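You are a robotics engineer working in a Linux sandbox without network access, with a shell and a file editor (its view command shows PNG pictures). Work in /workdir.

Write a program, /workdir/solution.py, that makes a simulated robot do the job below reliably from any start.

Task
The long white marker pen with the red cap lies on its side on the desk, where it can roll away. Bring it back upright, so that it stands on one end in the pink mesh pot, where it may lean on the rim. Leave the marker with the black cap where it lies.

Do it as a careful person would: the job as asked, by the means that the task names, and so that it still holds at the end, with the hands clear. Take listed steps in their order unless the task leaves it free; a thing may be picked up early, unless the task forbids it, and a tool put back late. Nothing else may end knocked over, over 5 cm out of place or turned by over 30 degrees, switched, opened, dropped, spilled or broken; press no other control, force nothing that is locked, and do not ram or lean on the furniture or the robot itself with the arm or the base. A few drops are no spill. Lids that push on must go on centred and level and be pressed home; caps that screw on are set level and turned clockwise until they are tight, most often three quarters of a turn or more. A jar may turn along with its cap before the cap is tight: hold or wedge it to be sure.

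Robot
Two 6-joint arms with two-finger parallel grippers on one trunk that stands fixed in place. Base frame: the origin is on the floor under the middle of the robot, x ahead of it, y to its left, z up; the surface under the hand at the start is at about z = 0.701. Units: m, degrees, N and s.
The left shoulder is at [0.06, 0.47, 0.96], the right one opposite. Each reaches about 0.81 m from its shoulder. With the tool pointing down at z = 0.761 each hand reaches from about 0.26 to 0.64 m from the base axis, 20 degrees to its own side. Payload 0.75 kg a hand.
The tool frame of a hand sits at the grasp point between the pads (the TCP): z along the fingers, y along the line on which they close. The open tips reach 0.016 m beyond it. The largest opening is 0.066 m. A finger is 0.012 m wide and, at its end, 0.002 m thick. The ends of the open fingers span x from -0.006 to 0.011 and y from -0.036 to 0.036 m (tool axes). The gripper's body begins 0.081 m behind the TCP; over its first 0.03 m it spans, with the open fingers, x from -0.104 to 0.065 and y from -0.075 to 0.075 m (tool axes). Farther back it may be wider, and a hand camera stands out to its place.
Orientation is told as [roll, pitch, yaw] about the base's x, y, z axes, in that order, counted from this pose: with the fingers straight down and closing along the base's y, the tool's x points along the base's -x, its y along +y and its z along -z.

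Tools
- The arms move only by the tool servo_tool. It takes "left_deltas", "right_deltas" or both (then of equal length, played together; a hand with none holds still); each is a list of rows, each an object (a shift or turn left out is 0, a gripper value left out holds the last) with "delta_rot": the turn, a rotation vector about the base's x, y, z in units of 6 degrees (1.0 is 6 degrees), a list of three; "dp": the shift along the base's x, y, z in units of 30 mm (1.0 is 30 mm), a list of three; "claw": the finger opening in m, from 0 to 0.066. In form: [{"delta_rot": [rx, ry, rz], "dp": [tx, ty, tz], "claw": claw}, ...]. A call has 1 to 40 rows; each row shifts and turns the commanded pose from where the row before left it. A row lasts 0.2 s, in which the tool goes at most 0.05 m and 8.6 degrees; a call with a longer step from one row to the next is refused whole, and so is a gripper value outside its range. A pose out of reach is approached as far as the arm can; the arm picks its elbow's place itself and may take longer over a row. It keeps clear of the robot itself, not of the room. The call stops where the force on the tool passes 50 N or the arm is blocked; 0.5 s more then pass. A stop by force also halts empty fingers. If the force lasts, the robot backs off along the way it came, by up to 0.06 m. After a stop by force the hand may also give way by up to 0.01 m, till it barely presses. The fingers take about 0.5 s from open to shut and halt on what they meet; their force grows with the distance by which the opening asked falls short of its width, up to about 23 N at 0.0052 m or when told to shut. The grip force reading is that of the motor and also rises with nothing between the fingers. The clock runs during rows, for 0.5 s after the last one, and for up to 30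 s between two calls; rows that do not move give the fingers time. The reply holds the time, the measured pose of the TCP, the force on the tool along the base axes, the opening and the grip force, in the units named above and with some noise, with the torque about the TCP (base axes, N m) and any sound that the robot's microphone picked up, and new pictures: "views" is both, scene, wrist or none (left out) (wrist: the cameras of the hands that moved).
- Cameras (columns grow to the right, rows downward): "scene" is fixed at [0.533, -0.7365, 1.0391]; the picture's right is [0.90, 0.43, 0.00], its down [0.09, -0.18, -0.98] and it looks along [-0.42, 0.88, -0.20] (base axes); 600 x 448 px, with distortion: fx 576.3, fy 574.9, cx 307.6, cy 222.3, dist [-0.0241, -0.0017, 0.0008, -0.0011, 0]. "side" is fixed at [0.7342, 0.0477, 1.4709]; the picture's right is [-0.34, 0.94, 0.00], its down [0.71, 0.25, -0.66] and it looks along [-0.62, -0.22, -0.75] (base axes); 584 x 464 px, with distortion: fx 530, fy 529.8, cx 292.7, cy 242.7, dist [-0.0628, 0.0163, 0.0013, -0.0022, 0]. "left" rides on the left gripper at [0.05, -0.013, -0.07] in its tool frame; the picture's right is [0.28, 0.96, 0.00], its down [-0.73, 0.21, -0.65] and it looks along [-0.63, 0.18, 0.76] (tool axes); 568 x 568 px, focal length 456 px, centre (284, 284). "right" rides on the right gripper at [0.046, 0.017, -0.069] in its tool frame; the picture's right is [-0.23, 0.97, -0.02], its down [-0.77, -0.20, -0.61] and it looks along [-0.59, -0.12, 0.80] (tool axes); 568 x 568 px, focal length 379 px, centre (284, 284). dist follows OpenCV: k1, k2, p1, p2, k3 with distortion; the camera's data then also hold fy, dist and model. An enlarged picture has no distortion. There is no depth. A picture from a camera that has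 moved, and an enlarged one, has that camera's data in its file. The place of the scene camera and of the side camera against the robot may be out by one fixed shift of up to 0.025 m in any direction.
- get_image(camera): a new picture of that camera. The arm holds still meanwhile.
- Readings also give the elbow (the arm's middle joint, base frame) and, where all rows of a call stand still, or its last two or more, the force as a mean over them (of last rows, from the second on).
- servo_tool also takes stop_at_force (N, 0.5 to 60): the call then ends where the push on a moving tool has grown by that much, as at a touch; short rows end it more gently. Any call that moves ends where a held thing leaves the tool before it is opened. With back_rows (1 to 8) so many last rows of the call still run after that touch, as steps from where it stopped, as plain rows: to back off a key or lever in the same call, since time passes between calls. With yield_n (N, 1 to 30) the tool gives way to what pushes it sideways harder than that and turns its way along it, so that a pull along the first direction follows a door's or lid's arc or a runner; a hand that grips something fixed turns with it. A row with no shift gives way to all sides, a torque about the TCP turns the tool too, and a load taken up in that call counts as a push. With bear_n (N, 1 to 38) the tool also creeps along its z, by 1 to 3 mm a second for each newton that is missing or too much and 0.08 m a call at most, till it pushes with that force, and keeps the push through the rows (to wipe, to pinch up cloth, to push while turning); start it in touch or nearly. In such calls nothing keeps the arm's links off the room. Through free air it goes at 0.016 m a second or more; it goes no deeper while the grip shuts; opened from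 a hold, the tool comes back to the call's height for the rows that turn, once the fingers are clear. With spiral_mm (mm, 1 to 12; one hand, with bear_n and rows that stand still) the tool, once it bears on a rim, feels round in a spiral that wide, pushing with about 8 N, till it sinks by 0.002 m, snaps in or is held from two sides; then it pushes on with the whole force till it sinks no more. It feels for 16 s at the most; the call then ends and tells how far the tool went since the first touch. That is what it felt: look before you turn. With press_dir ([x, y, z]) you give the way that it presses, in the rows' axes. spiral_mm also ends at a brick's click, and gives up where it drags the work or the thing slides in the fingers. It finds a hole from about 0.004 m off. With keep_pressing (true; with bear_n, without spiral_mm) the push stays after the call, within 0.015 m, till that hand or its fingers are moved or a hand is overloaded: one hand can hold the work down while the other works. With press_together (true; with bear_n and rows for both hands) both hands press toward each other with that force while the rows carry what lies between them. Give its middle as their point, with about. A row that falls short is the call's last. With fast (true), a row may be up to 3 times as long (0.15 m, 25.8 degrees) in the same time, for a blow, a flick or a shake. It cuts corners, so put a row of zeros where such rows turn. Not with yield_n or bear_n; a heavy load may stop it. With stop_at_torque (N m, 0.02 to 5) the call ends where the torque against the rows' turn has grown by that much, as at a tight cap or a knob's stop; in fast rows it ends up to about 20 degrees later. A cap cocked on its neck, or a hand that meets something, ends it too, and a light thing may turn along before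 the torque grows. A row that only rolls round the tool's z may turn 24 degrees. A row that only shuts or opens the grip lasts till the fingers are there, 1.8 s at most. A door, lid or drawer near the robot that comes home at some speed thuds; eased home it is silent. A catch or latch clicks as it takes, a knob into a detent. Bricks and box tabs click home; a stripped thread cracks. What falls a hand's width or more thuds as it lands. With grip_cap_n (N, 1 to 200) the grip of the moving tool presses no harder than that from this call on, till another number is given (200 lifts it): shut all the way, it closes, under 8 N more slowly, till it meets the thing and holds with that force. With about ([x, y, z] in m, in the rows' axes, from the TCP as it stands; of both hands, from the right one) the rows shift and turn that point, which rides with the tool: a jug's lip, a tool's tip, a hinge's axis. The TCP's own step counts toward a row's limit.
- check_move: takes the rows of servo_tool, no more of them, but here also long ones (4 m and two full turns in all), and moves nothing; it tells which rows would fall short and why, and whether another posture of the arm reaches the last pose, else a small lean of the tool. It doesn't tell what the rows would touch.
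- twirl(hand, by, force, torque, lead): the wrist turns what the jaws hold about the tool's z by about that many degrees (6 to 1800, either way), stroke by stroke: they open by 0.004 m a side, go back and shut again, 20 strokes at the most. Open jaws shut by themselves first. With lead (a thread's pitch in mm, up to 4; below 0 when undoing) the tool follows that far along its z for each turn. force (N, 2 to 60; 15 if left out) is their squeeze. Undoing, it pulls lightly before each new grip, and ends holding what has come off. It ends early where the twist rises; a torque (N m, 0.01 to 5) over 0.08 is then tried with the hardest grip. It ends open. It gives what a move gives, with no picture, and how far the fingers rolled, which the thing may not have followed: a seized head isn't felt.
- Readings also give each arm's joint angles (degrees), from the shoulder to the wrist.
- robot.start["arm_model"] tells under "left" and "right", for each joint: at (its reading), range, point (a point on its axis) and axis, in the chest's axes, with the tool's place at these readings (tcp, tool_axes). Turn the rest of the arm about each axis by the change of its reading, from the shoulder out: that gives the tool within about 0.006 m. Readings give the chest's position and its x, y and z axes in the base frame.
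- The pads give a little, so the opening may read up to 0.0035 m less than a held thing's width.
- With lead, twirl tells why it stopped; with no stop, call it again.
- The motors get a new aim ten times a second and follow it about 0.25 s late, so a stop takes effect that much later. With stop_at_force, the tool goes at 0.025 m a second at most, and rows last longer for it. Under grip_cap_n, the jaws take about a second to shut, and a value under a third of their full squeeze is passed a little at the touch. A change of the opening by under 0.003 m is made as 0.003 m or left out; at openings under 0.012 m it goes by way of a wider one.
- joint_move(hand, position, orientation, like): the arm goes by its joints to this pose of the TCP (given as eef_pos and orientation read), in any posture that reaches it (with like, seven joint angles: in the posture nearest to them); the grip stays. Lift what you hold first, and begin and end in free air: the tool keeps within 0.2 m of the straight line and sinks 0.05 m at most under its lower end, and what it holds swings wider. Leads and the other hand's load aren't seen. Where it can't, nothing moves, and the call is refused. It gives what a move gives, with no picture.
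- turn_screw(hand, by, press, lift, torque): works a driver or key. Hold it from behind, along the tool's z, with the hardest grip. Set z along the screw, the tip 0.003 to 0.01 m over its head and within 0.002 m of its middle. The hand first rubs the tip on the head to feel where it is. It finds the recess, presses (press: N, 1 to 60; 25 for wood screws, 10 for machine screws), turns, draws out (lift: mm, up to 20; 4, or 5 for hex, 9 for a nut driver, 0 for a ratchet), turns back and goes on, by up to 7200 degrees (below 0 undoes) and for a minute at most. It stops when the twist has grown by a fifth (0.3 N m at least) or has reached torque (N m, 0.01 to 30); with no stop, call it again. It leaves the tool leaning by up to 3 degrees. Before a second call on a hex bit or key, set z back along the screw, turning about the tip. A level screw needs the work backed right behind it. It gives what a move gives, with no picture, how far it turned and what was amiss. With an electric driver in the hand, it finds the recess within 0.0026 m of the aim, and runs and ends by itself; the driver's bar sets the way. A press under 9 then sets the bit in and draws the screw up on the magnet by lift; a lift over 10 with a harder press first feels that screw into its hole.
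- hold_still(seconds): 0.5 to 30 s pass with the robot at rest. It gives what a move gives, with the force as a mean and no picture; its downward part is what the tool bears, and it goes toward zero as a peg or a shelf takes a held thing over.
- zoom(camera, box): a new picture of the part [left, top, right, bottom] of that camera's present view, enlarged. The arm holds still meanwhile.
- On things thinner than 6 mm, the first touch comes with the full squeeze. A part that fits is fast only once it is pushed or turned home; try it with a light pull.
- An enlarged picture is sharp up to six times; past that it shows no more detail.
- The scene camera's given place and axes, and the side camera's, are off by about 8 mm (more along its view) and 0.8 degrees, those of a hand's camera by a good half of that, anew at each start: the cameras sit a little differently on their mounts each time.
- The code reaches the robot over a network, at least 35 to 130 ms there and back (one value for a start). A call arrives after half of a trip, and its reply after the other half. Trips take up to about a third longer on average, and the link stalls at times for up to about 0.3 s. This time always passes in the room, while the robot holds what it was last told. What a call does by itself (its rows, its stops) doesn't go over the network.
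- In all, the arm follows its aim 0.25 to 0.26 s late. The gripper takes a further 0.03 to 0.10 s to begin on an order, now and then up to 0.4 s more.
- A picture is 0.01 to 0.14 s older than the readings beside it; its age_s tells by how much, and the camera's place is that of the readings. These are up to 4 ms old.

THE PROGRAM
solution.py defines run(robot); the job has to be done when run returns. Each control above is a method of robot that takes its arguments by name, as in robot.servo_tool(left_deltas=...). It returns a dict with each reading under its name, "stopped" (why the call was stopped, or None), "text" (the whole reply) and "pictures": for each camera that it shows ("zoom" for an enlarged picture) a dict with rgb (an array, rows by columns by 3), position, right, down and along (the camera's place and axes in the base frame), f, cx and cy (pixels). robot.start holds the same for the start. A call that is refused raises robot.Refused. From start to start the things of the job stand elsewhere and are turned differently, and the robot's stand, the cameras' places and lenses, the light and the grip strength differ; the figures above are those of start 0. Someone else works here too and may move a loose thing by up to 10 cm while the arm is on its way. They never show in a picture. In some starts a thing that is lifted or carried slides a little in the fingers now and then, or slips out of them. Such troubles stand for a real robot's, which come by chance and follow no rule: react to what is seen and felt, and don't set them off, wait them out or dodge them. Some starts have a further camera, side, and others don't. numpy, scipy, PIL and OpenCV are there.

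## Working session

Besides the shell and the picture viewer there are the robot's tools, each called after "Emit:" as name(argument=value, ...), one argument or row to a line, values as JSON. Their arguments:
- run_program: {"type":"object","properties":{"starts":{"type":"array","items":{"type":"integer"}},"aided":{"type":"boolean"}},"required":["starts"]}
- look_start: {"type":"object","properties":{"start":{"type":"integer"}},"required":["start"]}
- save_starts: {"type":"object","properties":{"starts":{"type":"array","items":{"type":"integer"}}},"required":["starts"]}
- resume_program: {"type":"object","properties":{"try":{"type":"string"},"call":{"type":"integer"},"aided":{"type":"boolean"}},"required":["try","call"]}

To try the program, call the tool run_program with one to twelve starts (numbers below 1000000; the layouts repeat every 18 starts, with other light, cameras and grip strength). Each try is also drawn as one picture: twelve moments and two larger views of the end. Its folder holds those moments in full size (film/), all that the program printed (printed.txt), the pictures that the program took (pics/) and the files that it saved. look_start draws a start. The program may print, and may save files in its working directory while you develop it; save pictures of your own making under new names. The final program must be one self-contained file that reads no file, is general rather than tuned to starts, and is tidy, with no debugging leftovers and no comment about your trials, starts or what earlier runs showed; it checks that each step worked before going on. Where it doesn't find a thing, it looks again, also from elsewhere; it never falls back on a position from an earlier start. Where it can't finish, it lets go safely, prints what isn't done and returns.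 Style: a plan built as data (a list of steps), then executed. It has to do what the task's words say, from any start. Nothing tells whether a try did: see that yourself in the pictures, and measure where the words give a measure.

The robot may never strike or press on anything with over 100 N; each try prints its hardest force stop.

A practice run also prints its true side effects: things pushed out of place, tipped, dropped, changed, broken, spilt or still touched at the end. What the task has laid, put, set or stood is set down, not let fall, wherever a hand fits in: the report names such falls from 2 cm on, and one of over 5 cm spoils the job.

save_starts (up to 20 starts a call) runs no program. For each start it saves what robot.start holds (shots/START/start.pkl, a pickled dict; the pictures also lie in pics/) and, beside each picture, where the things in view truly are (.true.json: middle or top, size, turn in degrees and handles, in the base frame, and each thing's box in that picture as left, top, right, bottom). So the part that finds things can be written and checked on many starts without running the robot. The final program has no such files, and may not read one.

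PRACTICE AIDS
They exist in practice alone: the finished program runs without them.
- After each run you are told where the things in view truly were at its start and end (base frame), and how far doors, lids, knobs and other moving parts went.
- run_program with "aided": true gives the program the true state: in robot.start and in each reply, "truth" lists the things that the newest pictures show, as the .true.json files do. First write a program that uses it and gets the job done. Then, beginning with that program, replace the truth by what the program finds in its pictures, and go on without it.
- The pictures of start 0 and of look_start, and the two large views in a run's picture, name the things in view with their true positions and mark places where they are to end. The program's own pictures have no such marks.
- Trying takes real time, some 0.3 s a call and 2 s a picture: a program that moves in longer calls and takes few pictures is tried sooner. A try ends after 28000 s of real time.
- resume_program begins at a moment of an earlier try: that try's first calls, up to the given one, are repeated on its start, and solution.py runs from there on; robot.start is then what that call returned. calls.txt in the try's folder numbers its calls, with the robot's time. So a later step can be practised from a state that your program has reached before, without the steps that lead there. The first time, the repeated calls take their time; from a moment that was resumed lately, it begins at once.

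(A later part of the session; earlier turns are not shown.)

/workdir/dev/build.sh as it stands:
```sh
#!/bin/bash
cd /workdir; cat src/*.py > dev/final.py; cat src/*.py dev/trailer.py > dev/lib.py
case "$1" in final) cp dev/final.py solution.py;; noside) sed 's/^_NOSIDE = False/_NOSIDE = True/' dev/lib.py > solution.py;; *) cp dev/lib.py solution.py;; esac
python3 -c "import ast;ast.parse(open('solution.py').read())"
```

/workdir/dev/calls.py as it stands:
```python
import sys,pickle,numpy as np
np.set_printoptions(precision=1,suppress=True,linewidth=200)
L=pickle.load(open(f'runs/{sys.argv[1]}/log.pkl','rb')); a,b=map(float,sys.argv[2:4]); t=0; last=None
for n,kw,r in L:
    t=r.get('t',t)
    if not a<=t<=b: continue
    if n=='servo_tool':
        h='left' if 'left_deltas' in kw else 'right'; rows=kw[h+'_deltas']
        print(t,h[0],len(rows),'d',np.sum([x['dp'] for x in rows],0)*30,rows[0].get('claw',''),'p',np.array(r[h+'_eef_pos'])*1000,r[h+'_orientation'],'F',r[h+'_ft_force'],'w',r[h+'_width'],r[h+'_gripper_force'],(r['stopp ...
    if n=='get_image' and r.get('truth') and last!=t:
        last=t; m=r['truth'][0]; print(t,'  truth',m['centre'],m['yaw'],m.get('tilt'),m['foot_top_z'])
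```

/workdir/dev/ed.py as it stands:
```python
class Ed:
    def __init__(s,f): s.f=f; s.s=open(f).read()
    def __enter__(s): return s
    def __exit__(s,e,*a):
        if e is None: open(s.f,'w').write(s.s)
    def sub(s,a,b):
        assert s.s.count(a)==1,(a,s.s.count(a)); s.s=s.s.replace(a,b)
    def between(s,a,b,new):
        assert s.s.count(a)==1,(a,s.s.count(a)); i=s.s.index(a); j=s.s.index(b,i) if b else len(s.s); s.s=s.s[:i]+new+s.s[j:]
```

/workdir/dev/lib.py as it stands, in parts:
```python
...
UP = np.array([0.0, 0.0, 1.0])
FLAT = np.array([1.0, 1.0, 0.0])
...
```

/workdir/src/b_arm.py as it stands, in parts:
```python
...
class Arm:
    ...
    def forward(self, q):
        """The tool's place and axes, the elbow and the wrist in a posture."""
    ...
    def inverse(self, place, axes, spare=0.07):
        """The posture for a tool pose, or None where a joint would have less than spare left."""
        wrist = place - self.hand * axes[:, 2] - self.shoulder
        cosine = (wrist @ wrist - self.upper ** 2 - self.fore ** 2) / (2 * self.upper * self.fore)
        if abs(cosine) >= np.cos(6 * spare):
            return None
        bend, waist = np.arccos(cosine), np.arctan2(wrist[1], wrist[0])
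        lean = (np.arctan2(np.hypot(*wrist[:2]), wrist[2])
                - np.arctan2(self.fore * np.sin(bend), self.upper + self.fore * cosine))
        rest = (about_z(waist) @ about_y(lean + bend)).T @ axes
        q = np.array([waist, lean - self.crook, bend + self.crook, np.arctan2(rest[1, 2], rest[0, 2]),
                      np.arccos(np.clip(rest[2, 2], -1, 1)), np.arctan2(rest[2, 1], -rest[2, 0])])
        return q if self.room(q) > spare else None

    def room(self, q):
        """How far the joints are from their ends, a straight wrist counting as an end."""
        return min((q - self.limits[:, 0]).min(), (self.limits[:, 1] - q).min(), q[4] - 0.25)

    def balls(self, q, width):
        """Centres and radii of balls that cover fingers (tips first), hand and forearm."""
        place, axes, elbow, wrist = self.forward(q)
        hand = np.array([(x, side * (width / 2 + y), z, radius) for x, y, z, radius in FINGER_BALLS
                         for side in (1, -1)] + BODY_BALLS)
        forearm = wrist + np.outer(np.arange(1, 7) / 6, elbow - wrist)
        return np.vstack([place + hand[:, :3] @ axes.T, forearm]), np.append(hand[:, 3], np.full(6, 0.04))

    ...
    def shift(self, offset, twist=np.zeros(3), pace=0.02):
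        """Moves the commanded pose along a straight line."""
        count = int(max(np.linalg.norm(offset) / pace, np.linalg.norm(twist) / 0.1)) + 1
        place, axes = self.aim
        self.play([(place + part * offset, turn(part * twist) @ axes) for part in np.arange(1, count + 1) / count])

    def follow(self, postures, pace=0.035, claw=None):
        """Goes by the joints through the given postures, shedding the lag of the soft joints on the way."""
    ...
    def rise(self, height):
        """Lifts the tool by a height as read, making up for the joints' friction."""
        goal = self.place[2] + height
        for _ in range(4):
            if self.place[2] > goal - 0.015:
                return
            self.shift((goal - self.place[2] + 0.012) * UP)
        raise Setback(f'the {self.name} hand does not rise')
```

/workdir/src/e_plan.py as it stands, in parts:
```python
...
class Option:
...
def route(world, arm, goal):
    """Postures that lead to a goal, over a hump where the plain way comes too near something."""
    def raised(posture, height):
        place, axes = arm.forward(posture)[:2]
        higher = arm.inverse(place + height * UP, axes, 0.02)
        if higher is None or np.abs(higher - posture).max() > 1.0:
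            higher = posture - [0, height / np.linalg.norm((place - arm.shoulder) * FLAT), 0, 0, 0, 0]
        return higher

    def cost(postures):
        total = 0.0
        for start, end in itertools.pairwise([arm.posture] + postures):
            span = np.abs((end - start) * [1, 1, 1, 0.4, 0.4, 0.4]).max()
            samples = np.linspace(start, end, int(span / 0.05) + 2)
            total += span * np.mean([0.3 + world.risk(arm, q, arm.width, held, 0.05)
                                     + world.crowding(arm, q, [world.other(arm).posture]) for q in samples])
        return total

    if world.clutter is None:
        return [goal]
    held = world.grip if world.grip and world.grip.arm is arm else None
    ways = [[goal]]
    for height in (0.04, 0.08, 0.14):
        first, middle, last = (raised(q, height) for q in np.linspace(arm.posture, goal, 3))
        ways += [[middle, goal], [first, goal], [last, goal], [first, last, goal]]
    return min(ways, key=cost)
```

Emit:
run_program(
  starts=[14,15,17,18,19,20,21,22],
  aided=true,
)

```text
start 14: the program ran to its end; ended at 70 s after 81 calls; force stops 0; side effects: none; picture: runs/011_start14/film.png
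truly, at the start (base frame, m): marker pen middle [0.308, -0.028, 0.725], turned -29.0 degrees; pen pot middle [0.326, -0.216, 0.762], turned 30.0 degrees; marker pen middle [0.501, 0.024, 0.725], turned -96.0 degrees; plotter start button middle [0.628, -0.162, 0.772], slid to -0.0 (shut 0.0, open 0.002); plotter power button middle [0.652, -0.153, 0.791], slid to -0.0 (shut 0.0, open 0.002); plotter unload button middle [0.646, -0.179, 0.791], slid to -0.0 (shut 0.0, open 0.002); star gift tag middle [0.401, -0.48, 0.717], turned -75.0 degrees; blue mount board blank middle [0.479, -0.428, 0.717], turned -110.0 degrees; cream mount board blank middle [0.527, -0.282, 0.717], turned -81.0 degrees; glue bottle middle [0.607, -0.369, 0.799], turned 116.0 degrees; plotter front door middle [0.698, 0.148, 0.819], turned to -0.0 degrees (shut 0.0, open 106.0); heart gift tag middle [0.413, -0.532, 0.717], turned -111.0 degrees; blue plotter pen middle [0.654, -0.276, 0.763], turned -110.0 degrees; red plotter pen middle [0.664, -0.25, 0.763], turned -110.0 degrees; leaf gift tag middle [0.417, -0.576, 0.717], turned -117.0 degrees
truly, at the end (base frame, m): marker pen middle [0.326, -0.209, 0.783], turned -73.0 degrees; pen pot middle [0.326, -0.216, 0.762], turned 30.0 degrees; star gift tag middle [0.401, -0.48, 0.717], turned -75.0 degrees; blue mount board blank middle [0.479, -0.428, 0.717], turned -110.0 degrees; cream mount board blank middle [0.527, -0.282, 0.717], turned -81.0 degrees
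truly, parts that move: plotter start button slides from 0 (shut) to 2 (open) mm: -0 at the start, -0 to -0 on the way, -0 at the end; plotter power button slides from 0 (shut) to 2 (open) mm: -0 at the start, -0 to -0 on the way, -0 at the end; plotter unload button slides from 0 (shut) to 2 (open) mm: -0 at the start, -0 to -0 on the way, -0 at the end; plotter front door turns from 0 (shut) to 106 (open) degrees: -0 at the start, -0 to -0 on the way, -0 at the end
Done: the red marker stands in the pot.

start 15: the program ran to its end; ended at 77 s after 87 calls; force stops 0; side effects: none; picture: runs/011_start15/film.png
truly, at the start (base frame, m): marker pen middle [0.359, 0.129, 0.71], turned -15.0 degrees; pen pot middle [0.47, -0.088, 0.745], turned 154.0 degrees; cream mount board blank middle [0.534, -0.214, 0.703], turned -33.0 degrees; glue bottle middle [0.655, -0.214, 0.784], turned 86.0 degrees; marker pen middle [0.558, 0.063, 0.71], turned -91.0 degrees
truly, at the end (base frame, m): marker pen middle [0.471, -0.087, 0.765], turned 17.0 degrees; pen pot middle [0.47, -0.088, 0.745], turned 154.0 degrees; cream mount board blank middle [0.534, -0.214, 0.703], turned -33.0 degrees
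truly, parts that move: plotter front door turns from 0 (shut) to 106 (open) degrees: -0 at the start, -0 to -0 on the way, -0 at the end; plotter start button slides from 0 (shut) to 2 (open) mm: -0 at the start, -0 to -0 on the way, -0 at the end; plotter power button slides from 0 (shut) to 2 (open) mm: -0 at the start, -0 to -0 on the way, -0 at the end; plotter unload button slides from 0 (shut) to 2 (open) mm: -0 at the start, -0 to -0 on the way, -0 at the end; plotter top lid turns from 0 (shut) to 100 (open) degrees: -0 at the start, -0 to -0 on the way, -0 at the end
Done: the red marker stands in the pot.

start 17: the program ran to its end; ended at 72 s after 79 calls; force stops 0; side effects: none; picture: runs/011_start17/film.png
truly, at the start (base frame, m): marker pen middle [0.435, 0.008, 0.809], turned -96.0 degrees; pen pot middle [0.533, -0.193, 0.848], turned -108.0 degrees; cream mount board blank middle [0.607, -0.313, 0.8], turned -87.0 degrees; marker pen middle [0.586, 0.047, 0.809], turned -92.0 degrees; blue mount board blank middle [0.612, -0.422, 0.8], turned -86.0 degrees; star gift tag middle [0.537, -0.523, 0.8], turned -106.0 degrees
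truly, at the end (base frame, m): marker pen middle [0.534, -0.197, 0.87], turned 43.0 degrees; pen pot middle [0.533, -0.193, 0.848], turned -108.0 degrees
truly, parts that move: plotter start button slides from 0 (shut) to 2 (open) mm: -0 at the start, -0 to -0 on the way, -0 at the end; plotter power button slides from 0 (shut) to 2 (open) mm: -0 at the start, -0 to -0 on the way, -0 at the end; plotter unload button slides from 0 (shut) to 2 (open) mm: -0 at the start, -0 to -0 on the way, -0 at the end; plotter front door turns from 0 (shut) to 106 (open) degrees: -0 at the start, -0 to -0 on the way, -0 at the end
Done: the red marker stands in the pot.

start 18: the program ran to its end; ended at 73 s after 86 calls; force stops 0; side effects: none; picture: runs/011_start18/film.png
truly, at the start (base frame, m): marker pen middle [0.36, 0.074, 0.709], turned -124.0 degrees; pen pot middle [0.286, -0.215, 0.745], turned 150.0 degrees; plotter unload button middle [0.511, -0.321, 0.774], slid to -0.0 (shut 0.0, open 0.002); plotter power button middle [0.529, -0.303, 0.774], slid to -0.0 (shut 0.0, open 0.002); plotter start button middle [0.505, -0.297, 0.756], slid to -0.0 (shut 0.0, open 0.002); blue plotter pen middle [0.473, -0.41, 0.746], turned -141.0 degrees; red plotter pen middle [0.495, -0.392, 0.746], turned -141.0 degrees; cream mount board blank middle [0.365, -0.35, 0.701], turned -115.0 degrees; marker pen middle [0.5, -0.074, 0.709], turned -129.0 degrees; plotter pen stand middle [0.484, -0.401, 0.719], turned -141.0 degrees; blue mount board blank middle [0.274, -0.456, 0.701], turned -142.0 degrees
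truly, at the end (base frame, m): marker pen middle [0.285, -0.217, 0.765], turned -133.0 degrees; pen pot middle [0.286, -0.215, 0.745], turned 150.0 degrees; cream mount board blank middle [0.365, -0.35, 0.701], turned -115.0 degrees; blue mount board blank middle [0.274, -0.456, 0.701], turned -142.0 degrees; plotter unload button middle [0.511, -0.321, 0.774], slid to -0.0 (shut 0.0, open 0.002); plotter start button middle [0.505, -0.297, 0.756], slid to -0.0 (shut 0.0, open 0.002); blue plotter pen middle [0.473, -0.41, 0.746], turned -141.0 degrees; plotter power button middle [0.529, -0.303, 0.774], slid to -0.0 (shut 0.0, open 0.002); red plotter pen middle [0.495, -0.392, 0.746], turned -141.0 degrees; plotter pen stand middle [0.484, -0.401, 0.719], turned -141.0 degrees
truly, parts that move: plotter unload button slides from 0 (shut) to 2 (open) mm: -0 at the start, -0 to -0 on the way, -0 at the end; plotter power button slides from 0 (shut) to 2 (open) mm: -0 at the start, -0 to -0 on the way, -0 at the end; plotter start button slides from 0 (shut) to 2 (open) mm: -0 at the start, -0 to -0 on the way, -0 at the end; plotter front door turns from 0 (shut) to 106 (open) degrees: -0 at the start, -0 to -0 on the way, -0 at the end; embossing folder lid turns from 0 (shut) to 178 (open) degrees: -0 at the start, -0 to -0 on the way, -0 at the end
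Done: the red marker stands in the pot.

start 19: the program ran to its end; ended at 116 s after 131 calls; force stops 0; side effects: none; picture: runs/011_start19/film.png
truly, at the start (base frame, m): marker pen middle [0.285, 0.158, 0.809], turned -54.0 degrees; pen pot middle [0.453, -0.162, 0.85], turned 36.0 degrees; marker pen middle [0.554, 0.149, 0.809], turned -88.0 degrees
truly, at the end (base frame, m): marker pen middle [0.454, -0.164, 0.874], turned -43.0 degrees; pen pot middle [0.453, -0.162, 0.85], turned 36.0 degrees
truly, parts that move: plotter start button slides from 0 (shut) to 2 (open) mm: -0 at the start, -0 to -0 on the way, -0 at the end; plotter power button slides from 0 (shut) to 2 (open) mm: -0 at the start, -0 to -0 on the way, -0 at the end; plotter unload button slides from 0 (shut) to 2 (open) mm: -0 at the start, -0 to -0 on the way, -0 at the end
Setback - lower the fingers around it: the marker is not where the plan had it
Setback - lift the right hand clear: the right hand does not rise
Setback - lift the right hand clear: the right hand does not rise
Setback - lift the right hand clear: the right hand does not rise
Setback - lift the right hand clear: the right hand does not rise
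Setback - lift the right hand clear: the right hand does not rise
Done: the red marker stands in the pot.

start 20: the program ran to its end; ended at 71 s after 82 calls; force stops 0; side effects: none; picture: runs/011_start20/film.png
truly, at the start (base frame, m): marker pen middle [0.338, 0.164, 0.715], turned -107.0 degrees; pen pot middle [0.383, -0.061, 0.756], turned 74.0 degrees; cream mount board blank middle [0.516, -0.156, 0.707], turned -53.0 degrees; marker pen middle [0.495, 0.108, 0.715], turned -86.0 degrees; glue stick middle [0.581, 0.311, 0.752], turned 34.0 degrees; plotter front door middle [0.67, 0.264, 0.809], turned to -0.0 degrees (shut 0.0, open 106.0); plotter start button middle [0.653, -0.055, 0.762], slid to -0.0 (shut 0.0, open 0.002); plotter unload button middle [0.674, -0.069, 0.781], slid to -0.0 (shut 0.0, open 0.002); plotter power button middle [0.675, -0.042, 0.781], slid to -0.0 (shut 0.0, open 0.002); blue plotter pen middle [0.692, -0.158, 0.753], turned -98.0 degrees; red plotter pen middle [0.696, -0.13, 0.753], turned -98.0 degrees; blue mount board blank middle [0.568, -0.34, 0.707], turned -85.0 degrees
truly, at the end (base frame, m): marker pen middle [0.382, -0.06, 0.779], turned -106.0 degrees; pen pot middle [0.383, -0.061, 0.756], turned 74.0 degrees; star gift tag middle [0.48, -0.411, 0.707], turned -99.0 degrees; glue stick middle [0.581, 0.311, 0.752], turned 34.0 degrees; marker pen middle [0.495, 0.108, 0.715], turned -86.0 degrees
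truly, parts that move: plotter front door turns from 0 (shut) to 106 (open) degrees: -0 at the start, -0 to -0 on the way, -0 at the end; plotter start button slides from 0 (shut) to 2 (open) mm: -0 at the start, -0 to -0 on the way, -0 at the end; plotter unload button slides from 0 (shut) to 2 (open) mm: -0 at the start, -0 to -0 on the way, -0 at the end; plotter power button slides from 0 (shut) to 2 (open) mm: -0 at the start, -0 to -0 on the way, -0 at the end
Done: the red marker stands in the pot.

start 21: the program ran to its end; ended at 72 s after 79 calls; force stops 0; side effects: none; picture: runs/011_start21/film.png
truly, at the start (base frame, m): marker pen middle [0.383, 0.014, 0.723], turned 153.0 degrees; pen pot middle [0.38, -0.163, 0.763], turned 161.0 degrees; marker pen middle [0.541, 0.082, 0.723], turned -94.0 degrees; glue bottle middle [0.624, 0.248, 0.796], turned 134.0 degrees; plotter start button middle [0.673, -0.1, 0.769], slid to -0.0 (shut 0.0, open 0.002); plotter power button middle [0.697, -0.09, 0.788], slid to -0.0 (shut 0.0, open 0.002); cream mount board blank middle [0.57, -0.194, 0.714], turned -114.0 degrees; plotter unload button middle [0.692, -0.116, 0.788], slid to -0.0 (shut 0.0, open 0.002); blue mount board blank middle [0.517, -0.348, 0.714], turned -109.0 degrees
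truly, at the end (base frame, m): marker pen middle [0.378, -0.159, 0.785], turned -85.0 degrees; pen pot middle [0.38, -0.163, 0.763], turned 161.0 degrees; star gift tag middle [0.454, -0.452, 0.714], turned -94.0 degrees; blue mount board blank middle [0.517, -0.348, 0.714], turned -109.0 degrees
truly, parts that move: plotter start button slides from 0 (shut) to 2 (open) mm: -0 at the start, -0 to -0 on the way, -0 at the end; plotter power button slides from 0 (shut) to 2 (open) mm: -0 at the start, -0 to -0 on the way, -0 at the end; plotter unload button slides from 0 (shut) to 2 (open) mm: -0 at the start, -0 to -0 on the way, -0 at the end; plotter front door turns from 0 (shut) to 106 (open) degrees: -0 at the start, -0 to -0 on the way, -0 at the end
Done: the red marker stands in the pot.

start 22: the program ran to its end; ended at 93 s after 106 calls; force stops 0; side effects: none; picture: runs/011_start22/film.png
truly, at the start (base frame, m): marker pen middle [0.451, 0.259, 0.816], turned -46.0 degrees; pen pot middle [0.486, -0.006, 0.862], turned 162.0 degrees; glue stick middle [0.585, 0.34, 0.854], turned 64.0 degrees; marker pen middle [0.548, 0.125, 0.816], turned -90.0 degrees; cream mount board blank middle [0.539, -0.217, 0.807], turned -136.0 degrees
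truly, at the end (base frame, m): marker pen middle [0.488, -0.004, 0.888], turned 150.0 degrees; pen pot middle [0.486, -0.006, 0.862], turned 162.0 degrees; glue stick middle [0.585, 0.34, 0.854], turned 64.0 degrees
truly, parts that move: plotter front door turns from 0 (shut) to 106 (open) degrees: -0 at the start, -0 to -0 on the way, -0 at the end; plotter carriage slides from 0 (shut) to 182 (open) mm: -0 at the start, -0 to -0 on the way, -0 at the end; plotter top lid turns from 0 (shut) to 100 (open) degrees: -0 at the start, -0 to -0 on the way, -0 at the end; plotter start button slides from 0 (shut) to 2 (open) mm: -0 at the start, -0 to -0 on the way, -0 at the end; plotter power button slides from 0 (shut) to 2 (open) mm: -0 at the start, -0 to -0 on the way, -0 at the end; plotter unload button slides from 0 (shut) to 2 (open) mm: -0 at the start, -0 to -0 on the way, -0 at the end
Setback - lower the fingers around it: the marker is not where the plan had it
Done: the red marker stands in the pot.
```

```bash
cd /workdir && dev/T 011_start19 | head -30 | cut -c1-170; python3 dev/calls.py 011_start19 13 45 | cut -c1-150
```

```text
  look t5.4 lyin sc70 si71 le73 | stan sc48 si50 le39 ri55 dL-4.2 dz16.1 m[-10.8   0.2  15.6] p[-9.6  3.8 15. ]
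 PLAN right end1 way[-0.9  0.   0.5] tip[-96.2   0.   67.1] cost2.0 steps9 cpu0.1
  look t14.9 lyin sc73 si75 ri75 | stan sc39 si52 le44 dL-2.2 dz3.2 m[-2.9 -1.6  2.8] p[-1.1 -2.2  2.8]
  look t19.8 lyin sc73 ri36 | stan sc45 si51 le26 dL-2.3 dz3.4 m[-2.6 -1.   3. ] p[-1.  -1.3  3.1]
Setback - lower the fingers around it: the marker is not where the plan had it
 step lift the right hand clear 19.8 
   ! 23.7 right hand out of reach, approached as far as the arm can: row 3 (row 3: the arm is stretched; short by 0.008 m and 0.0 degrees)
   ! 24.7 right hand out of reach, approached as far as the arm can: row 1 (row 1: the arm is stretched; short by 0.008 m and 0.0 degrees)
   ! 25.4 right hand out of reach, approached as far as the arm can: row 1 (row 1: the arm is stretched; short by 0.006 m and 0.0 degrees)
   ! 26.2 right hand out of reach, approached as far as the arm can: row 1 (row 1: the arm is stretched; short by 0.01 m and 0.0 degrees)
Setback - lift the right hand clear: the right hand does not rise
 step lift the right hand clear 26.2 
   ! 28.1 right hand out of reach, approached as far as the arm can: row 1 (row 1: the arm is stretched; short by 0.01 m and 0.0 degrees)
   ! 28.9 right hand out of reach, approached as far as the arm can: row 1 (row 1: the arm is stretched; short by 0.015 m and 0.0 degrees)
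   ! 29.6 right hand out of reach, approached as far as the arm can: row 1 (row 1: the arm is stretched; short by 0.01 m and 0.0 degrees)
   ! 30.4 right hand out of reach, approached as far as the arm can: row 1 (row 1: the arm is stretched; short by 0.015 m and 0.0 degrees)
Setback - lift the right hand clear: the right hand does not rise
 step lift the right hand clear 30.4 
   ! 32.3 right hand out of reach, approached as far as the arm can: row 1 (row 1: the arm is stretched; short by 0.014 m and 0.0 degrees)
   ! 33.1 right hand out of reach, approached as far as the arm can: row 1 (row 1: the arm is stretched; short by 0.013 m and 0.0 degrees)
   ! 33.9 right hand out of reach, approached as far as the arm can: row 1 (row 1: the arm is stretched; short by 0.011 m and 0.0 degrees)
   ! 34.6 right hand out of reach, approached as far as the arm can: row 1 (row 1: the arm is stretched; short by 0.016 m and 0.0 degrees)
Setback - lift the right hand clear: the right hand does not rise
 step lift the right hand clear 34.6 
   ! 36.5 right hand out of reach, approached as far as the arm can: row 1 (row 1: the arm is stretched; short by 0.015 m and 0.0 degrees)
   ! 37.3 right hand out of reach, approached as far as the arm can: row 1 (row 1: the arm is stretched; short by 0.015 m and 0.0 degrees)
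   ! 38.1 right hand out of reach, approached as far as the arm can: row 1 (row 1: the arm is stretched; short by 0.013 m and 0.0 degrees)
   ! 38.8 right hand out of reach, approached as far as the arm can: row 1 (row 1: the arm is stretched; short by 0.012 m and 0.0 degrees)
Setback - lift the right hand clear: the right hand does not rise
 step lift the right hand clear 38.8 
13.9 r 14 d [  88.   363.9 -208.8] 0.046 p [330.1  71.8 921.6] [2.5, -29.5, 124.1] F [-15.6, -21.6, -1.9] w 0.0459 0.0 
14.9   truth [0.285, 0.158, 0.809] -54.0 0 [0.8, 0.818]
18.0 r 4 d [-17.7  42.7 -46.3]  p [312.6 116.1 874.1] [-1.0, -29.0, 128.6] F [-15.2, -23.2, -0.6] w 0.0459 0.1 
18.8 r 1 d [ -0.4  -0.5 -19.9]  p [313.2 116.4 856.5] [-1.2, -28.9, 128.8] F [3.3, 5.2, 4.2] w 0.0459 0.2 
19.8   truth [0.324, 0.109, 0.809] -55.0 0 [0.8, 0.818]
22.6 r 3 d [0. 0. 0.] 0.0459 p [313.2 116.  853.8] [-0.9, -28.9, 128.6] F [4.0, 7.0, 4.3] w 0.0459 0.0 
23.7 r 5 d [ 0.  0. 92.]  p [311.9 115.5 900.8] [-1.1, -29.2, 128.8] F [-5.1, -8.4, 2.1] w 0.0459 0.0 
24.7 r 3 d [ 0.  0. 45.]  p [310.2 111.7 882.8] [1.4, -28.2, 127.1] F [10.9, 16.2, -5.5] w 0.0459 0.1 
25.4 r 4 d [ 0.  0. 63.]  p [309.3 110.3 889.2] [1.4, -28.2, 127.2] F [-0.1, -0.2, -6.9] w 0.0459 0.1 
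26.2 r 3 d [ 0.   0.  56.6]  p [308.7 109.3 898.2] [1.3, -28.2, 127.3] F [4.1, 6.9, -6.4] w 0.0459 0.0 
27.3 r 3 d [0. 0. 0.] 0.0459 p [308.7 109.3 898.3] [1.3, -28.2, 127.3] F [5.6, 7.1, -5.6] w 0.0459 0.1 
28.1 r 5 d [ 0.  0. 92.]  p [308.3 107.6 913.7] [1.0, -28.2, 127.4] F [-0.4, -1.5, -5.0] w 0.0459 0.0 
28.9 r 4 d [ 0.   0.  76.6]  p [307.6 106.8 917. ] [1.1, -28.1, 127.5] F [0.0, -1.1, -5.1] w 0.0459 0.1 
29.6 r 4 d [ 0.   0.  73.3]  p [306.5 104.9 919.6] [1.6, -27.9, 127.2] F [0.4, 1.8, -5.8] w 0.0459 0.1 
30.4 r 4 d [ 0.   0.  70.7]  p [306.4 104.3 921. ] [1.7, -27.9, 127.2] F [0.6, 2.7, -7.4] w 0.0459 0.1 
31.5 r 3 d [0. 0. 0.] 0.0459 p [306.4 104.3 921. ] [1.7, -27.9, 127.2] F [1.3, 2.1, -7.1] w 0.0459 0.1 
32.3 r 5 d [ 0.  0. 92.]  p [305.7 103.3 925.9] [1.7, -27.9, 127.1] F [1.0, 2.4, -8.0] w 0.0459 0.1 
33.1 r 5 d [ 0.   0.  87.1]  p [305.3 102.3 930. ] [1.7, -27.8, 127.1] F [0.4, 2.2, -7.7] w 0.0459 0.1 
33.9 r 5 d [ 0.  0. 83.]  p [305.8 101.7 935.3] [1.3, -27.7, 127.2] F [0.9, 1.4, -8.2] w 0.0459 0.1 
34.6 r 4 d [ 0.   0.  77.7]  p [305.  100.6 939. ] [1.3, -27.7, 127.3] F [1.2, 2.3, -7.3] w 0.0459 0.1 
35.8 r 3 d [0. 0. 0.] 0.0459 p [305.  100.5 939. ] [1.3, -27.7, 127.3] F [0.6, 2.2, -7.7] w 0.0459 0.1 
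36.5 r 5 d [ 0.  0. 92.]  p [304.9 100.5 941.7] [1.3, -27.7, 127.3] F [0.5, 2.3, -7.8] w 0.0459 0.1 
37.3 r 5 d [ 0.   0.  89.3]  p [304.2  99.6 944.6] [1.3, -27.7, 127.3] F [0.0, 2.6, -8.0] w 0.0459 0.0 
38.1 r 5 d [ 0.   0.  86.4]  p [303.9  98.5 949. ] [1.3, -27.7, 127.3] F [0.3, 2.2, -7.4] w 0.0459 0.0 
38.8 r 5 d [ 0.  0. 82.]  p [303.4  97.9 953.8] [1.1, -27.8, 127.4] F [0.2, 2.7, -8.0] w 0.0459 0.0 
40.0 r 3 d [0. 0. 0.] 0.0459 p [303.3  97.8 953.9] [1.1, -27.8, 127.4] F [0.3, 2.0, -7.3] w 0.0459 0.1 
40.7 r 5 d [ 0.  0. 92.]  p [302.8  96.7 958.8] [1.0, -27.8, 127.5] F [0.5, 2.3, -6.6] w 0.0459 0.1 
41.5 r 5 d [ 0.   0.  87.1]  p [302.5  96.2 963.8] [0.8, -27.9, 127.3] F [1.4, 2.3, -7.1] w 0.0459 0.1 
42.2 r 5 d [ 0.   0.  82.1]  p [302.7  95.1 973.4] [-0.1, -27.9, 127.7] F [3.2, 4.0, -6.5] w 0.0459 0.1 
43.0 r 4 d [ 0.   0.  72.5]  p [302.1  94.  977.2] [-0.1, -27.9, 127.8] F [4.2, 6.2, -6.4] w 0.0459 0.2 
```

```bash
cd /workdir && PYTHONPATH=dev python3 - <<'EOF'
from ed import Ed
with Ed('src/b_arm.py') as e:
    e.sub("abs(cosine) >= np.cos(6 * spare)","abs(cosine) >= 1")
    e.between('''        """How far the joints are from their ends''','    def balls(','''        """How far the joints are from their ends; a nearly straight wrist or elbow counts as an end."""
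        return min((q - self.limits[:, 0]).min(), (self.limits[:, 1] - q).min(), q[4] - 0.25, q[2] - self.crook - 0.37)

    def raised(self, q, height):
        """A posture with the tool higher: straight above if that is in reach, else by a swing of the shoulder."""
        place, axes = self.forward(q)[:2]
        higher = self.inverse(place + height * UP, axes, 0.02)
        if higher is None or np.abs(higher - q).max() > 1.0:
            higher = q - [0, height / np.linalg.norm((place - self.shoulder) * FLAT), 0, 0, 0, 0]
        return higher

''')
    e.sub("""            self.shift((goal - self.place[2] + 0.012) * UP)
""","""            step = goal - self.place[2] + 0.012
            if self.inverse(self.aim[0] + step * UP, self.aim[1], 0.0) is not None:
                self.shift(step * UP)
            else:
                self.follow([self.raised(self.posture, step + 0.01)], 0.02)
""")
with Ed('src/e_plan.py') as e:
    e.between("    def raised(posture, height):","    def cost(postures):","")
    e.sub("(raised(q, height) for","(arm.raised(q, height) for")
EOF
dev/build.sh noside
```

```text
(no output)
```

Emit:
run_program(
  starts=[19,23,24,25,26,27,28,29,30,31,34,35],
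  aided=true,
)

```text
start 19: the program ran to its end; ended at 70 s after 75 calls; force stops 0; side effects: none; picture: runs/012_start19/film.png
truly, at the start (base frame, m): marker pen middle [0.285, 0.158, 0.809], turned -54.0 degrees; pen pot middle [0.453, -0.162, 0.85], turned 36.0 degrees; marker pen middle [0.554, 0.149, 0.809], turned -88.0 degrees
truly, at the end (base frame, m): marker pen middle [0.453, -0.163, 0.874], turned -36.0 degrees; pen pot middle [0.453, -0.162, 0.85], turned 36.0 degrees
truly, parts that move: plotter start button slides from 0 (shut) to 2 (open) mm: -0 at the start, -0 to -0 on the way, -0 at the end; plotter power button slides from 0 (shut) to 2 (open) mm: -0 at the start, -0 to -0 on the way, -0 at the end; plotter unload button slides from 0 (shut) to 2 (open) mm: -0 at the start, -0 to -0 on the way, -0 at the end
Done: the red marker stands in the pot.

start 23: the program ran to its end; ended at 90 s after 89 calls; force stops 0; side effects: none; picture: runs/012_start23/film.png
truly, at the start (base frame, m): marker pen middle [0.365, 0.273, 0.714], turned -129.0 degrees; pen pot middle [0.528, -0.017, 0.749], turned 152.0 degrees; glue bottle middle [0.556, 0.406, 0.788], turned 89.0 degrees; cream mount board blank middle [0.55, -0.132, 0.706], turned -56.0 degrees; marker pen middle [0.539, 0.184, 0.714], turned -83.0 degrees; plotter front door middle [0.706, 0.346, 0.808], turned to -0.0 degrees (shut 0.0, open 106.0); plotter start button middle [0.702, 0.028, 0.761], slid to -0.0 (shut 0.0, open 0.002); plotter unload button middle [0.724, 0.015, 0.78], slid to -0.0 (shut 0.0, open 0.002); blue mount board blank middle [0.619, -0.268, 0.706], turned -96.0 degrees; plotter power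 button middle [0.723, 0.042, 0.78], slid to -0.0 (shut 0.0, open 0.002); plotter top lid middle [0.805, 0.348, 0.866], turned to -0.0 degrees (shut 0.0, open 100.0); blue plotter pen middle [0.737, -0.068, 0.752], turned -143.0 degrees
truly, at the end (base frame, m): marker pen middle [0.524, -0.014, 0.769], turned -149.0 degrees; pen pot middle [0.528, -0.017, 0.749], turned 152.0 degrees; glue bottle middle [0.556, 0.406, 0.788], turned 89.0 degrees; marker pen middle [0.539, 0.184, 0.714], turned -83.0 degrees
truly, parts that move: plotter front door turns from 0 (shut) to 106 (open) degrees: -0 at the start, -0 to -0 on the way, -0 at the end; plotter start button slides from 0 (shut) to 2 (open) mm: -0 at the start, -0 to -0 on the way, -0 at the end; plotter unload button slides from 0 (shut) to 2 (open) mm: -0 at the start, -0 to -0 on the way, -0 at the end; plotter power button slides from 0 (shut) to 2 (open) mm: -0 at the start, -0 to -0 on the way, -0 at the end; plotter top lid turns from 0 (shut) to 100 (open) degrees: -0 at the start, -0 to -0 on the way, -0 at the end
Setback - lower the fingers around it: the marker is not where the plan had it
Done: the red marker stands in the pot.

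start 24: the program ran to its end; ended at 65 s after 68 calls; force stops 0; side effects: none; picture: runs/012_start24/film.png
truly, at the start (base frame, m): marker pen middle [0.335, 0.065, 0.728], turned 94.0 degrees; pen pot middle [0.424, -0.069, 0.769], turned -82.0 degrees; cream mount board blank middle [0.536, -0.237, 0.72], turned -109.0 degrees; marker pen middle [0.55, 0.046, 0.728], turned -96.0 degrees; glue bottle middle [0.656, 0.203, 0.804], turned -14.0 degrees
truly, at the end (base frame, m): marker pen middle [0.425, -0.066, 0.792], turned -27.0 degrees; pen pot middle [0.424, -0.069, 0.769], turned -82.0 degrees; star gift tag middle [0.432, -0.493, 0.72], turned -39.0 degrees; cream mount board blank middle [0.536, -0.237, 0.72], turned -109.0 degrees; blue mount board blank middle [0.522, -0.409, 0.72], turned -63.0 degrees
truly, parts that move: plotter front door turns from 0 (shut) to 106 (open) degrees: -0 at the start, -0 to -0 on the way, -0 at the end; plotter start button slides from 0 (shut) to 2 (open) mm: -0 at the start, -0 to -0 on the way, -0 at the end; plotter power button slides from 0 (shut) to 2 (open) mm: -0 at the start, -0 to -0 on the way, -0 at the end; plotter unload button slides from 0 (shut) to 2 (open) mm: -0 at the start, -0 to -0 on the way, -0 at the end
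Done: the red marker stands in the pot.

start 25: the program ran to its end; ended at 99 s after 92 calls; force stops 0; side effects: none; picture: runs/012_start25/film.png
truly, at the start (base frame, m): marker pen middle [0.451, 0.141, 0.697], turned -65.0 degrees; pen pot middle [0.405, -0.013, 0.732], turned -103.0 degrees; glue bottle middle [0.45, 0.513, 0.77], turned 88.0 degrees; plotter front door middle [0.695, 0.261, 0.789], turned to -0.0 degrees (shut 0.0, open 106.0); marker pen middle [0.516, 0.12, 0.697], turned -89.0 degrees; plotter top lid middle [0.791, 0.253, 0.846], turned to -0.0 degrees (shut 0.0, open 100.0)
truly, at the end (base frame, m): marker pen middle [0.406, -0.016, 0.752], turned -53.0 degrees; pen pot middle [0.405, -0.013, 0.732], turned -103.0 degrees; glue bottle middle [0.45, 0.513, 0.77], turned 88.0 degrees; star gift tag middle [0.499, -0.419, 0.69], turned -47.0 degrees
truly, parts that move: plotter front door turns from 0 (shut) to 106 (open) degrees: -0 at the start, -0 to -0 on the way, -0 at the end; plotter top lid turns from 0 (shut) to 100 (open) degrees: -0 at the start, -0 to -0 on the way, -0 at the end; plotter start button slides from 0 (shut) to 2 (open) mm: -0 at the start, -0 to -0 on the way, -0 at the end; plotter power button slides from 0 (shut) to 2 (open) mm: -0 at the start, -0 to -0 on the way, -0 at the end; plotter unload button slides from 0 (shut) to 2 (open) mm: -0 at the start, -0 to -0 on the way, -0 at the end
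Setback - lower the fingers around it: the marker is not where the plan had it
Done: the red marker stands in the pot.

start 26: the program ran to its end; ended at 104 s after 107 calls; force stops 0; side effects: none; picture: runs/012_start26/film.png
truly, at the start (base frame, m): marker pen middle [0.354, 0.033, 0.798], turned -116.0 degrees; pen pot middle [0.474, -0.1, 0.841], turned 145.0 degrees; marker pen middle [0.548, 0.143, 0.798], turned -87.0 degrees
truly, at the end (base frame, m): marker pen middle [0.471, -0.106, 0.864], turned -8.0 degrees; pen pot middle [0.474, -0.1, 0.841], turned 145.0 degrees
truly, parts that move: plotter start button slides from 0 (shut) to 2 (open) mm: -0 at the start, -0 to -0 on the way, -0 at the end; plotter unload button slides from 0 (shut) to 2 (open) mm: -0 at the start, -0 to -0 on the way, -0 at the end; plotter power button slides from 0 (shut) to 2 (open) mm: -0 at the start, -0 to -0 on the way, -0 at the end
Setback - lift it: stopped in row 4 (right hand): the held thing left the tool; the commanded pose is now the 
Done: the red marker stands in the pot.

start 27: the program ran to its end; ended at 126 s after 129 calls; force stops 0; side effects: none; picture: runs/012_start27/film.png
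truly, at the start (base frame, m): marker pen middle [0.518, 0.188, 0.812], turned -178.0 degrees; pen pot middle [0.42, -0.277, 0.853], turned 53.0 degrees; marker pen middle [0.58, 0.03, 0.812], turned -93.0 degrees; cream mount board blank middle [0.616, -0.289, 0.804], turned -63.0 degrees
truly, at the end (base frame, m): marker pen middle [0.419, -0.279, 0.875], turned -74.0 degrees; pen pot middle [0.42, -0.277, 0.853], turned 54.0 degrees
truly, parts that move: plotter front door turns from 0 (shut) to 106 (open) degrees: -0 at the start, -0 to -0 on the way, -0 at the end; plotter top lid turns from 0 (shut) to 100 (open) degrees: -0 at the start, -0 to -0 on the way, -0 at the end; plotter start button slides from 0 (shut) to 2 (open) mm: -0 at the start, -0 to -0 on the way, -0 at the end; plotter power button slides from 0 (shut) to 2 (open) mm: -0 at the start, -0 to -0 on the way, -0 at the end; plotter unload button slides from 0 (shut) to 2 (open) mm: -0 at the start, -0 to -0 on the way, -0 at the end
Done: the red marker stands in the pot.

start 28: the program ran to its end; ended at 96 s after 98 calls; force stops 0; side effects: none; picture: runs/012_start28/film.png
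truly, at the start (base frame, m): marker pen middle [0.367, 0.098, 0.808], turned 37.0 degrees; pen pot middle [0.449, -0.118, 0.848], turned -38.0 degrees; cream mount board blank middle [0.541, -0.233, 0.799], turned -147.0 degrees; glue stick middle [0.641, -0.159, 0.847], turned 163.0 degrees; marker pen middle [0.557, 0.084, 0.808], turned -92.0 degrees
truly, at the end (base frame, m): marker pen middle [0.449, -0.121, 0.871], turned -152.0 degrees; pen pot middle [0.449, -0.118, 0.848], turned -38.0 degrees
truly, parts that move: plotter front door turns from 0 (shut) to 106 (open) degrees: -0 at the start, -0 to -0 on the way, -0 at the end; plotter start button slides from 0 (shut) to 2 (open) mm: -0 at the start, -0 to -0 on the way, -0 at the end; plotter power button slides from 0 (shut) to 2 (open) mm: -0 at the start, -0 to -0 on the way, -0 at the end; plotter unload button slides from 0 (shut) to 2 (open) mm: -0 at the start, -0 to -0 on the way, -0 at the end
Setback - lower the fingers around it: the marker is not where the plan had it
Done: the red marker stands in the pot.

start 29: the program ran to its end; ended at 66 s after 70 calls; force stops 0; side effects: none; picture: runs/012_start29/film.png
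truly, at the start (base frame, m): marker pen middle [0.312, 0.043, 0.728], turned -88.0 degrees; pen pot middle [0.406, -0.066, 0.767], turned 82.0 degrees; marker pen middle [0.485, 0.082, 0.728], turned -90.0 degrees; plotter front door middle [0.672, 0.225, 0.823], turned to -0.0 degrees (shut 0.0, open 106.0); cream mount board blank middle [0.487, -0.19, 0.72], turned -136.0 degrees; plotter top lid middle [0.771, 0.216, 0.881], turned to -0.0 degrees (shut 0.0, open 100.0); craft plotter middle [0.741, 0.188, 0.804], turned -96.0 degrees; plotter start button middle [0.63, -0.094, 0.776], slid to -0.0 (shut 0.0, open 0.002); plotter unload button middle [0.651, -0.11, 0.794], slid to -0.0 (shut 0.0, open 0.002); plotter power button middle [0.654, -0.083, 0.794], slid to -0.0 (shut 0.0, open 0.002); glue stick middle [0.631, -0.267, 0.764], turned 172.0 degrees; blue mount board blank middle [0.545, -0.352, 0.72], turned -92.0 degrees; blue plotter pen middle [0.662, -0.202, 0.766], turned -95.0 degrees; red plotter pen middle [0.665, -0.173, 0.766], turned -95.0 degrees
truly, at the end (base frame, m): marker pen middle [0.405, -0.06, 0.789], turned -7.0 degrees; pen pot middle [0.406, -0.066, 0.767], turned 82.0 degrees; cream mount board blank middle [0.487, -0.19, 0.72], turned -136.0 degrees; star gift tag middle [0.485, -0.422, 0.72], turned -108.0 degrees
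truly, parts that move: plotter front door turns from 0 (shut) to 106 (open) degrees: -0 at the start, -0 to -0 on the way, -0 at the end; plotter top lid turns from 0 (shut) to 100 (open) degrees: -0 at the start, -0 to -0 on the way, -0 at the end; plotter start button slides from 0 (shut) to 2 (open) mm: -0 at the start, -0 to -0 on the way, -0 at the end; plotter unload button slides from 0 (shut) to 2 (open) mm: -0 at the start, -0 to -0 on the way, -0 at the end; plotter power button slides from 0 (shut) to 2 (open) mm: -0 at the start, -0 to -0 on the way, -0 at the end
Done: the red marker stands in the pot.

start 30: the program ran to its end; ended at 71 s after 74 calls; force stops 0; side effects: none; picture: runs/012_start30/film.png
truly, at the start (base frame, m): marker pen middle [0.351, 0.138, 0.795], turned -155.0 degrees; pen pot middle [0.37, -0.106, 0.835], turned -159.0 degrees; marker pen middle [0.562, 0.108, 0.795], turned -89.0 degrees; cream mount board blank middle [0.602, -0.195, 0.786], turned -106.0 degrees
truly, at the end (base frame, m): marker pen middle [0.368, -0.106, 0.858], turned -139.0 degrees; pen pot middle [0.37, -0.107, 0.835], turned -158.0 degrees
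truly, parts that move: plotter start button slides from 0 (shut) to 2 (open) mm: -0 at the start, -0 to -0 on the way, -0 at the end; plotter unload button slides from 0 (shut) to 2 (open) mm: -0 at the start, -0 to -0 on the way, -0 at the end; plotter power button slides from 0 (shut) to 2 (open) mm: -0 at the start, -0 to -0 on the way, -0 at the end
Done: the red marker stands in the pot.

start 31: the program ran to its end; ended at 71 s after 71 calls; force stops 0; side effects: none; picture: runs/012_start31/film.png
truly, at the start (base frame, m): marker pen middle [0.329, 0.062, 0.711], turned 81.0 degrees; pen pot middle [0.445, -0.093, 0.751], turned 17.0 degrees; cream mount board blank middle [0.545, -0.195, 0.703], turned -62.0 degrees
truly, at the end (base frame, m): marker pen middle [0.446, -0.094, 0.774], turned -24.0 degrees; pen pot middle [0.445, -0.093, 0.751], turned 17.0 degrees
truly, parts that move: plotter front door turns from 0 (shut) to 106 (open) degrees: -0 at the start, -0 to -0 on the way, -0 at the end; plotter start button slides from 0 (shut) to 2 (open) mm: -0 at the start, -0 to -0 on the way, -0 at the end; plotter power button slides from 0 (shut) to 2 (open) mm: -0 at the start, -0 to -0 on the way, -0 at the end; plotter unload button slides from 0 (shut) to 2 (open) mm: -0 at the start, -0 to -0 on the way, -0 at the end
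Done: the red marker stands in the pot.

start 34: the program ran to its end; ended at 104 s after 99 calls; force stops 0; side effects: none; picture: runs/012_start34/film.png
truly, at the start (base frame, m): marker pen middle [0.329, 0.093, 0.737], turned -64.0 degrees; pen pot middle [0.406, -0.124, 0.778], turned 153.0 degrees; marker pen middle [0.485, 0.101, 0.737], turned -87.0 degrees; cream mount board blank middle [0.55, -0.207, 0.729], turned -115.0 degrees; blue mount board blank middle [0.526, -0.32, 0.729], turned -125.0 degrees; star gift tag middle [0.482, -0.422, 0.729], turned -79.0 degrees; plotter unload button middle [0.663, -0.083, 0.804], slid to -0.0 (shut 0.0, open 0.002); plotter start button middle [0.641, -0.068, 0.785], slid to -0.0 (shut 0.0, open 0.002); glue bottle middle [0.648, -0.366, 0.813], turned -48.0 degrees; red plotter pen middle [0.676, -0.15, 0.775], turned -45.0 degrees; plotter power button middle [0.664, -0.056, 0.804], slid to -0.0 (shut 0.0, open 0.002); plotter front door middle [0.666, 0.256, 0.833], turned to -0.0 degrees (shut 0.0, open 106.0); blue plotter pen middle [0.696, -0.17, 0.775], turned -45.0 degrees; plotter pen stand middle [0.686, -0.16, 0.747], turned -45.0 degrees; heart gift tag middle [0.564, -0.469, 0.729], turned -45.0 degrees
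truly, at the end (base frame, m): marker pen middle [0.403, -0.13, 0.801], turned -48.0 degrees; pen pot middle [0.406, -0.124, 0.778], turned 153.0 degrees; star gift tag middle [0.482, -0.422, 0.729], turned -79.0 degrees; blue mount board blank middle [0.526, -0.32, 0.729], turned -125.0 degrees
truly, parts that move: plotter unload button slides from 0 (shut) to 2 (open) mm: -0 at the start, -0 to -0 on the way, -0 at the end; plotter start button slides from 0 (shut) to 2 (open) mm: -0 at the start, -0 to -0 on the way, -0 at the end; plotter power button slides from 0 (shut) to 2 (open) mm: -0 at the start, -0 to -0 on the way, -0 at the end; plotter front door turns from 0 (shut) to 106 (open) degrees: -0 at the start, -0 to -0 on the way, -0 at the end; small sticker maker thumb wheel turns from 0 (shut) to 360 (open) degrees: -0 at the start, -0 to -0 on the way, -0 at the end; plotter top lid turns from 0 (shut) to 100 (open) degrees: -0 at the start, -0 to -0 on the way, -0 at the end
Setback - survey the desk: the pot is not to be seen
Done: the red marker stands in the pot.

start 35: the program ran to its end; ended at 73 s after 84 calls; force stops 0; side effects: none; picture: runs/012_start35/film.png
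truly, at the start (base frame, m): marker pen middle [0.435, 0.008, 0.809], turned -96.0 degrees; pen pot middle [0.533, -0.193, 0.848], turned -108.0 degrees; cream mount board blank middle [0.607, -0.313, 0.8], turned -87.0 degrees; marker pen middle [0.586, 0.047, 0.809], turned -92.0 degrees; blue mount board blank middle [0.612, -0.422, 0.8], turned -86.0 degrees; glue stick middle [0.678, -0.069, 0.847], turned 46.0 degrees; star gift tag middle [0.537, -0.523, 0.8], turned -106.0 degrees
truly, at the end (base frame, m): marker pen middle [0.539, -0.187, 0.87], turned 7.0 degrees; pen pot middle [0.535, -0.193, 0.848], turned -108.0 degrees
truly, parts that move: plotter start button slides from 0 (shut) to 2 (open) mm: -0 at the start, -0 to -0 on the way, -0 at the end; plotter power button slides from 0 (shut) to 2 (open) mm: -0 at the start, -0 to -0 on the way, -0 at the end; plotter unload button slides from 0 (shut) to 2 (open) mm: -0 at the start, -0 to -0 on the way, -0 at the end; plotter front door turns from 0 (shut) to 106 (open) degrees: -0 at the start, -0 to -0 on the way, -0 at the end
Done: the red marker stands in the pot.
```

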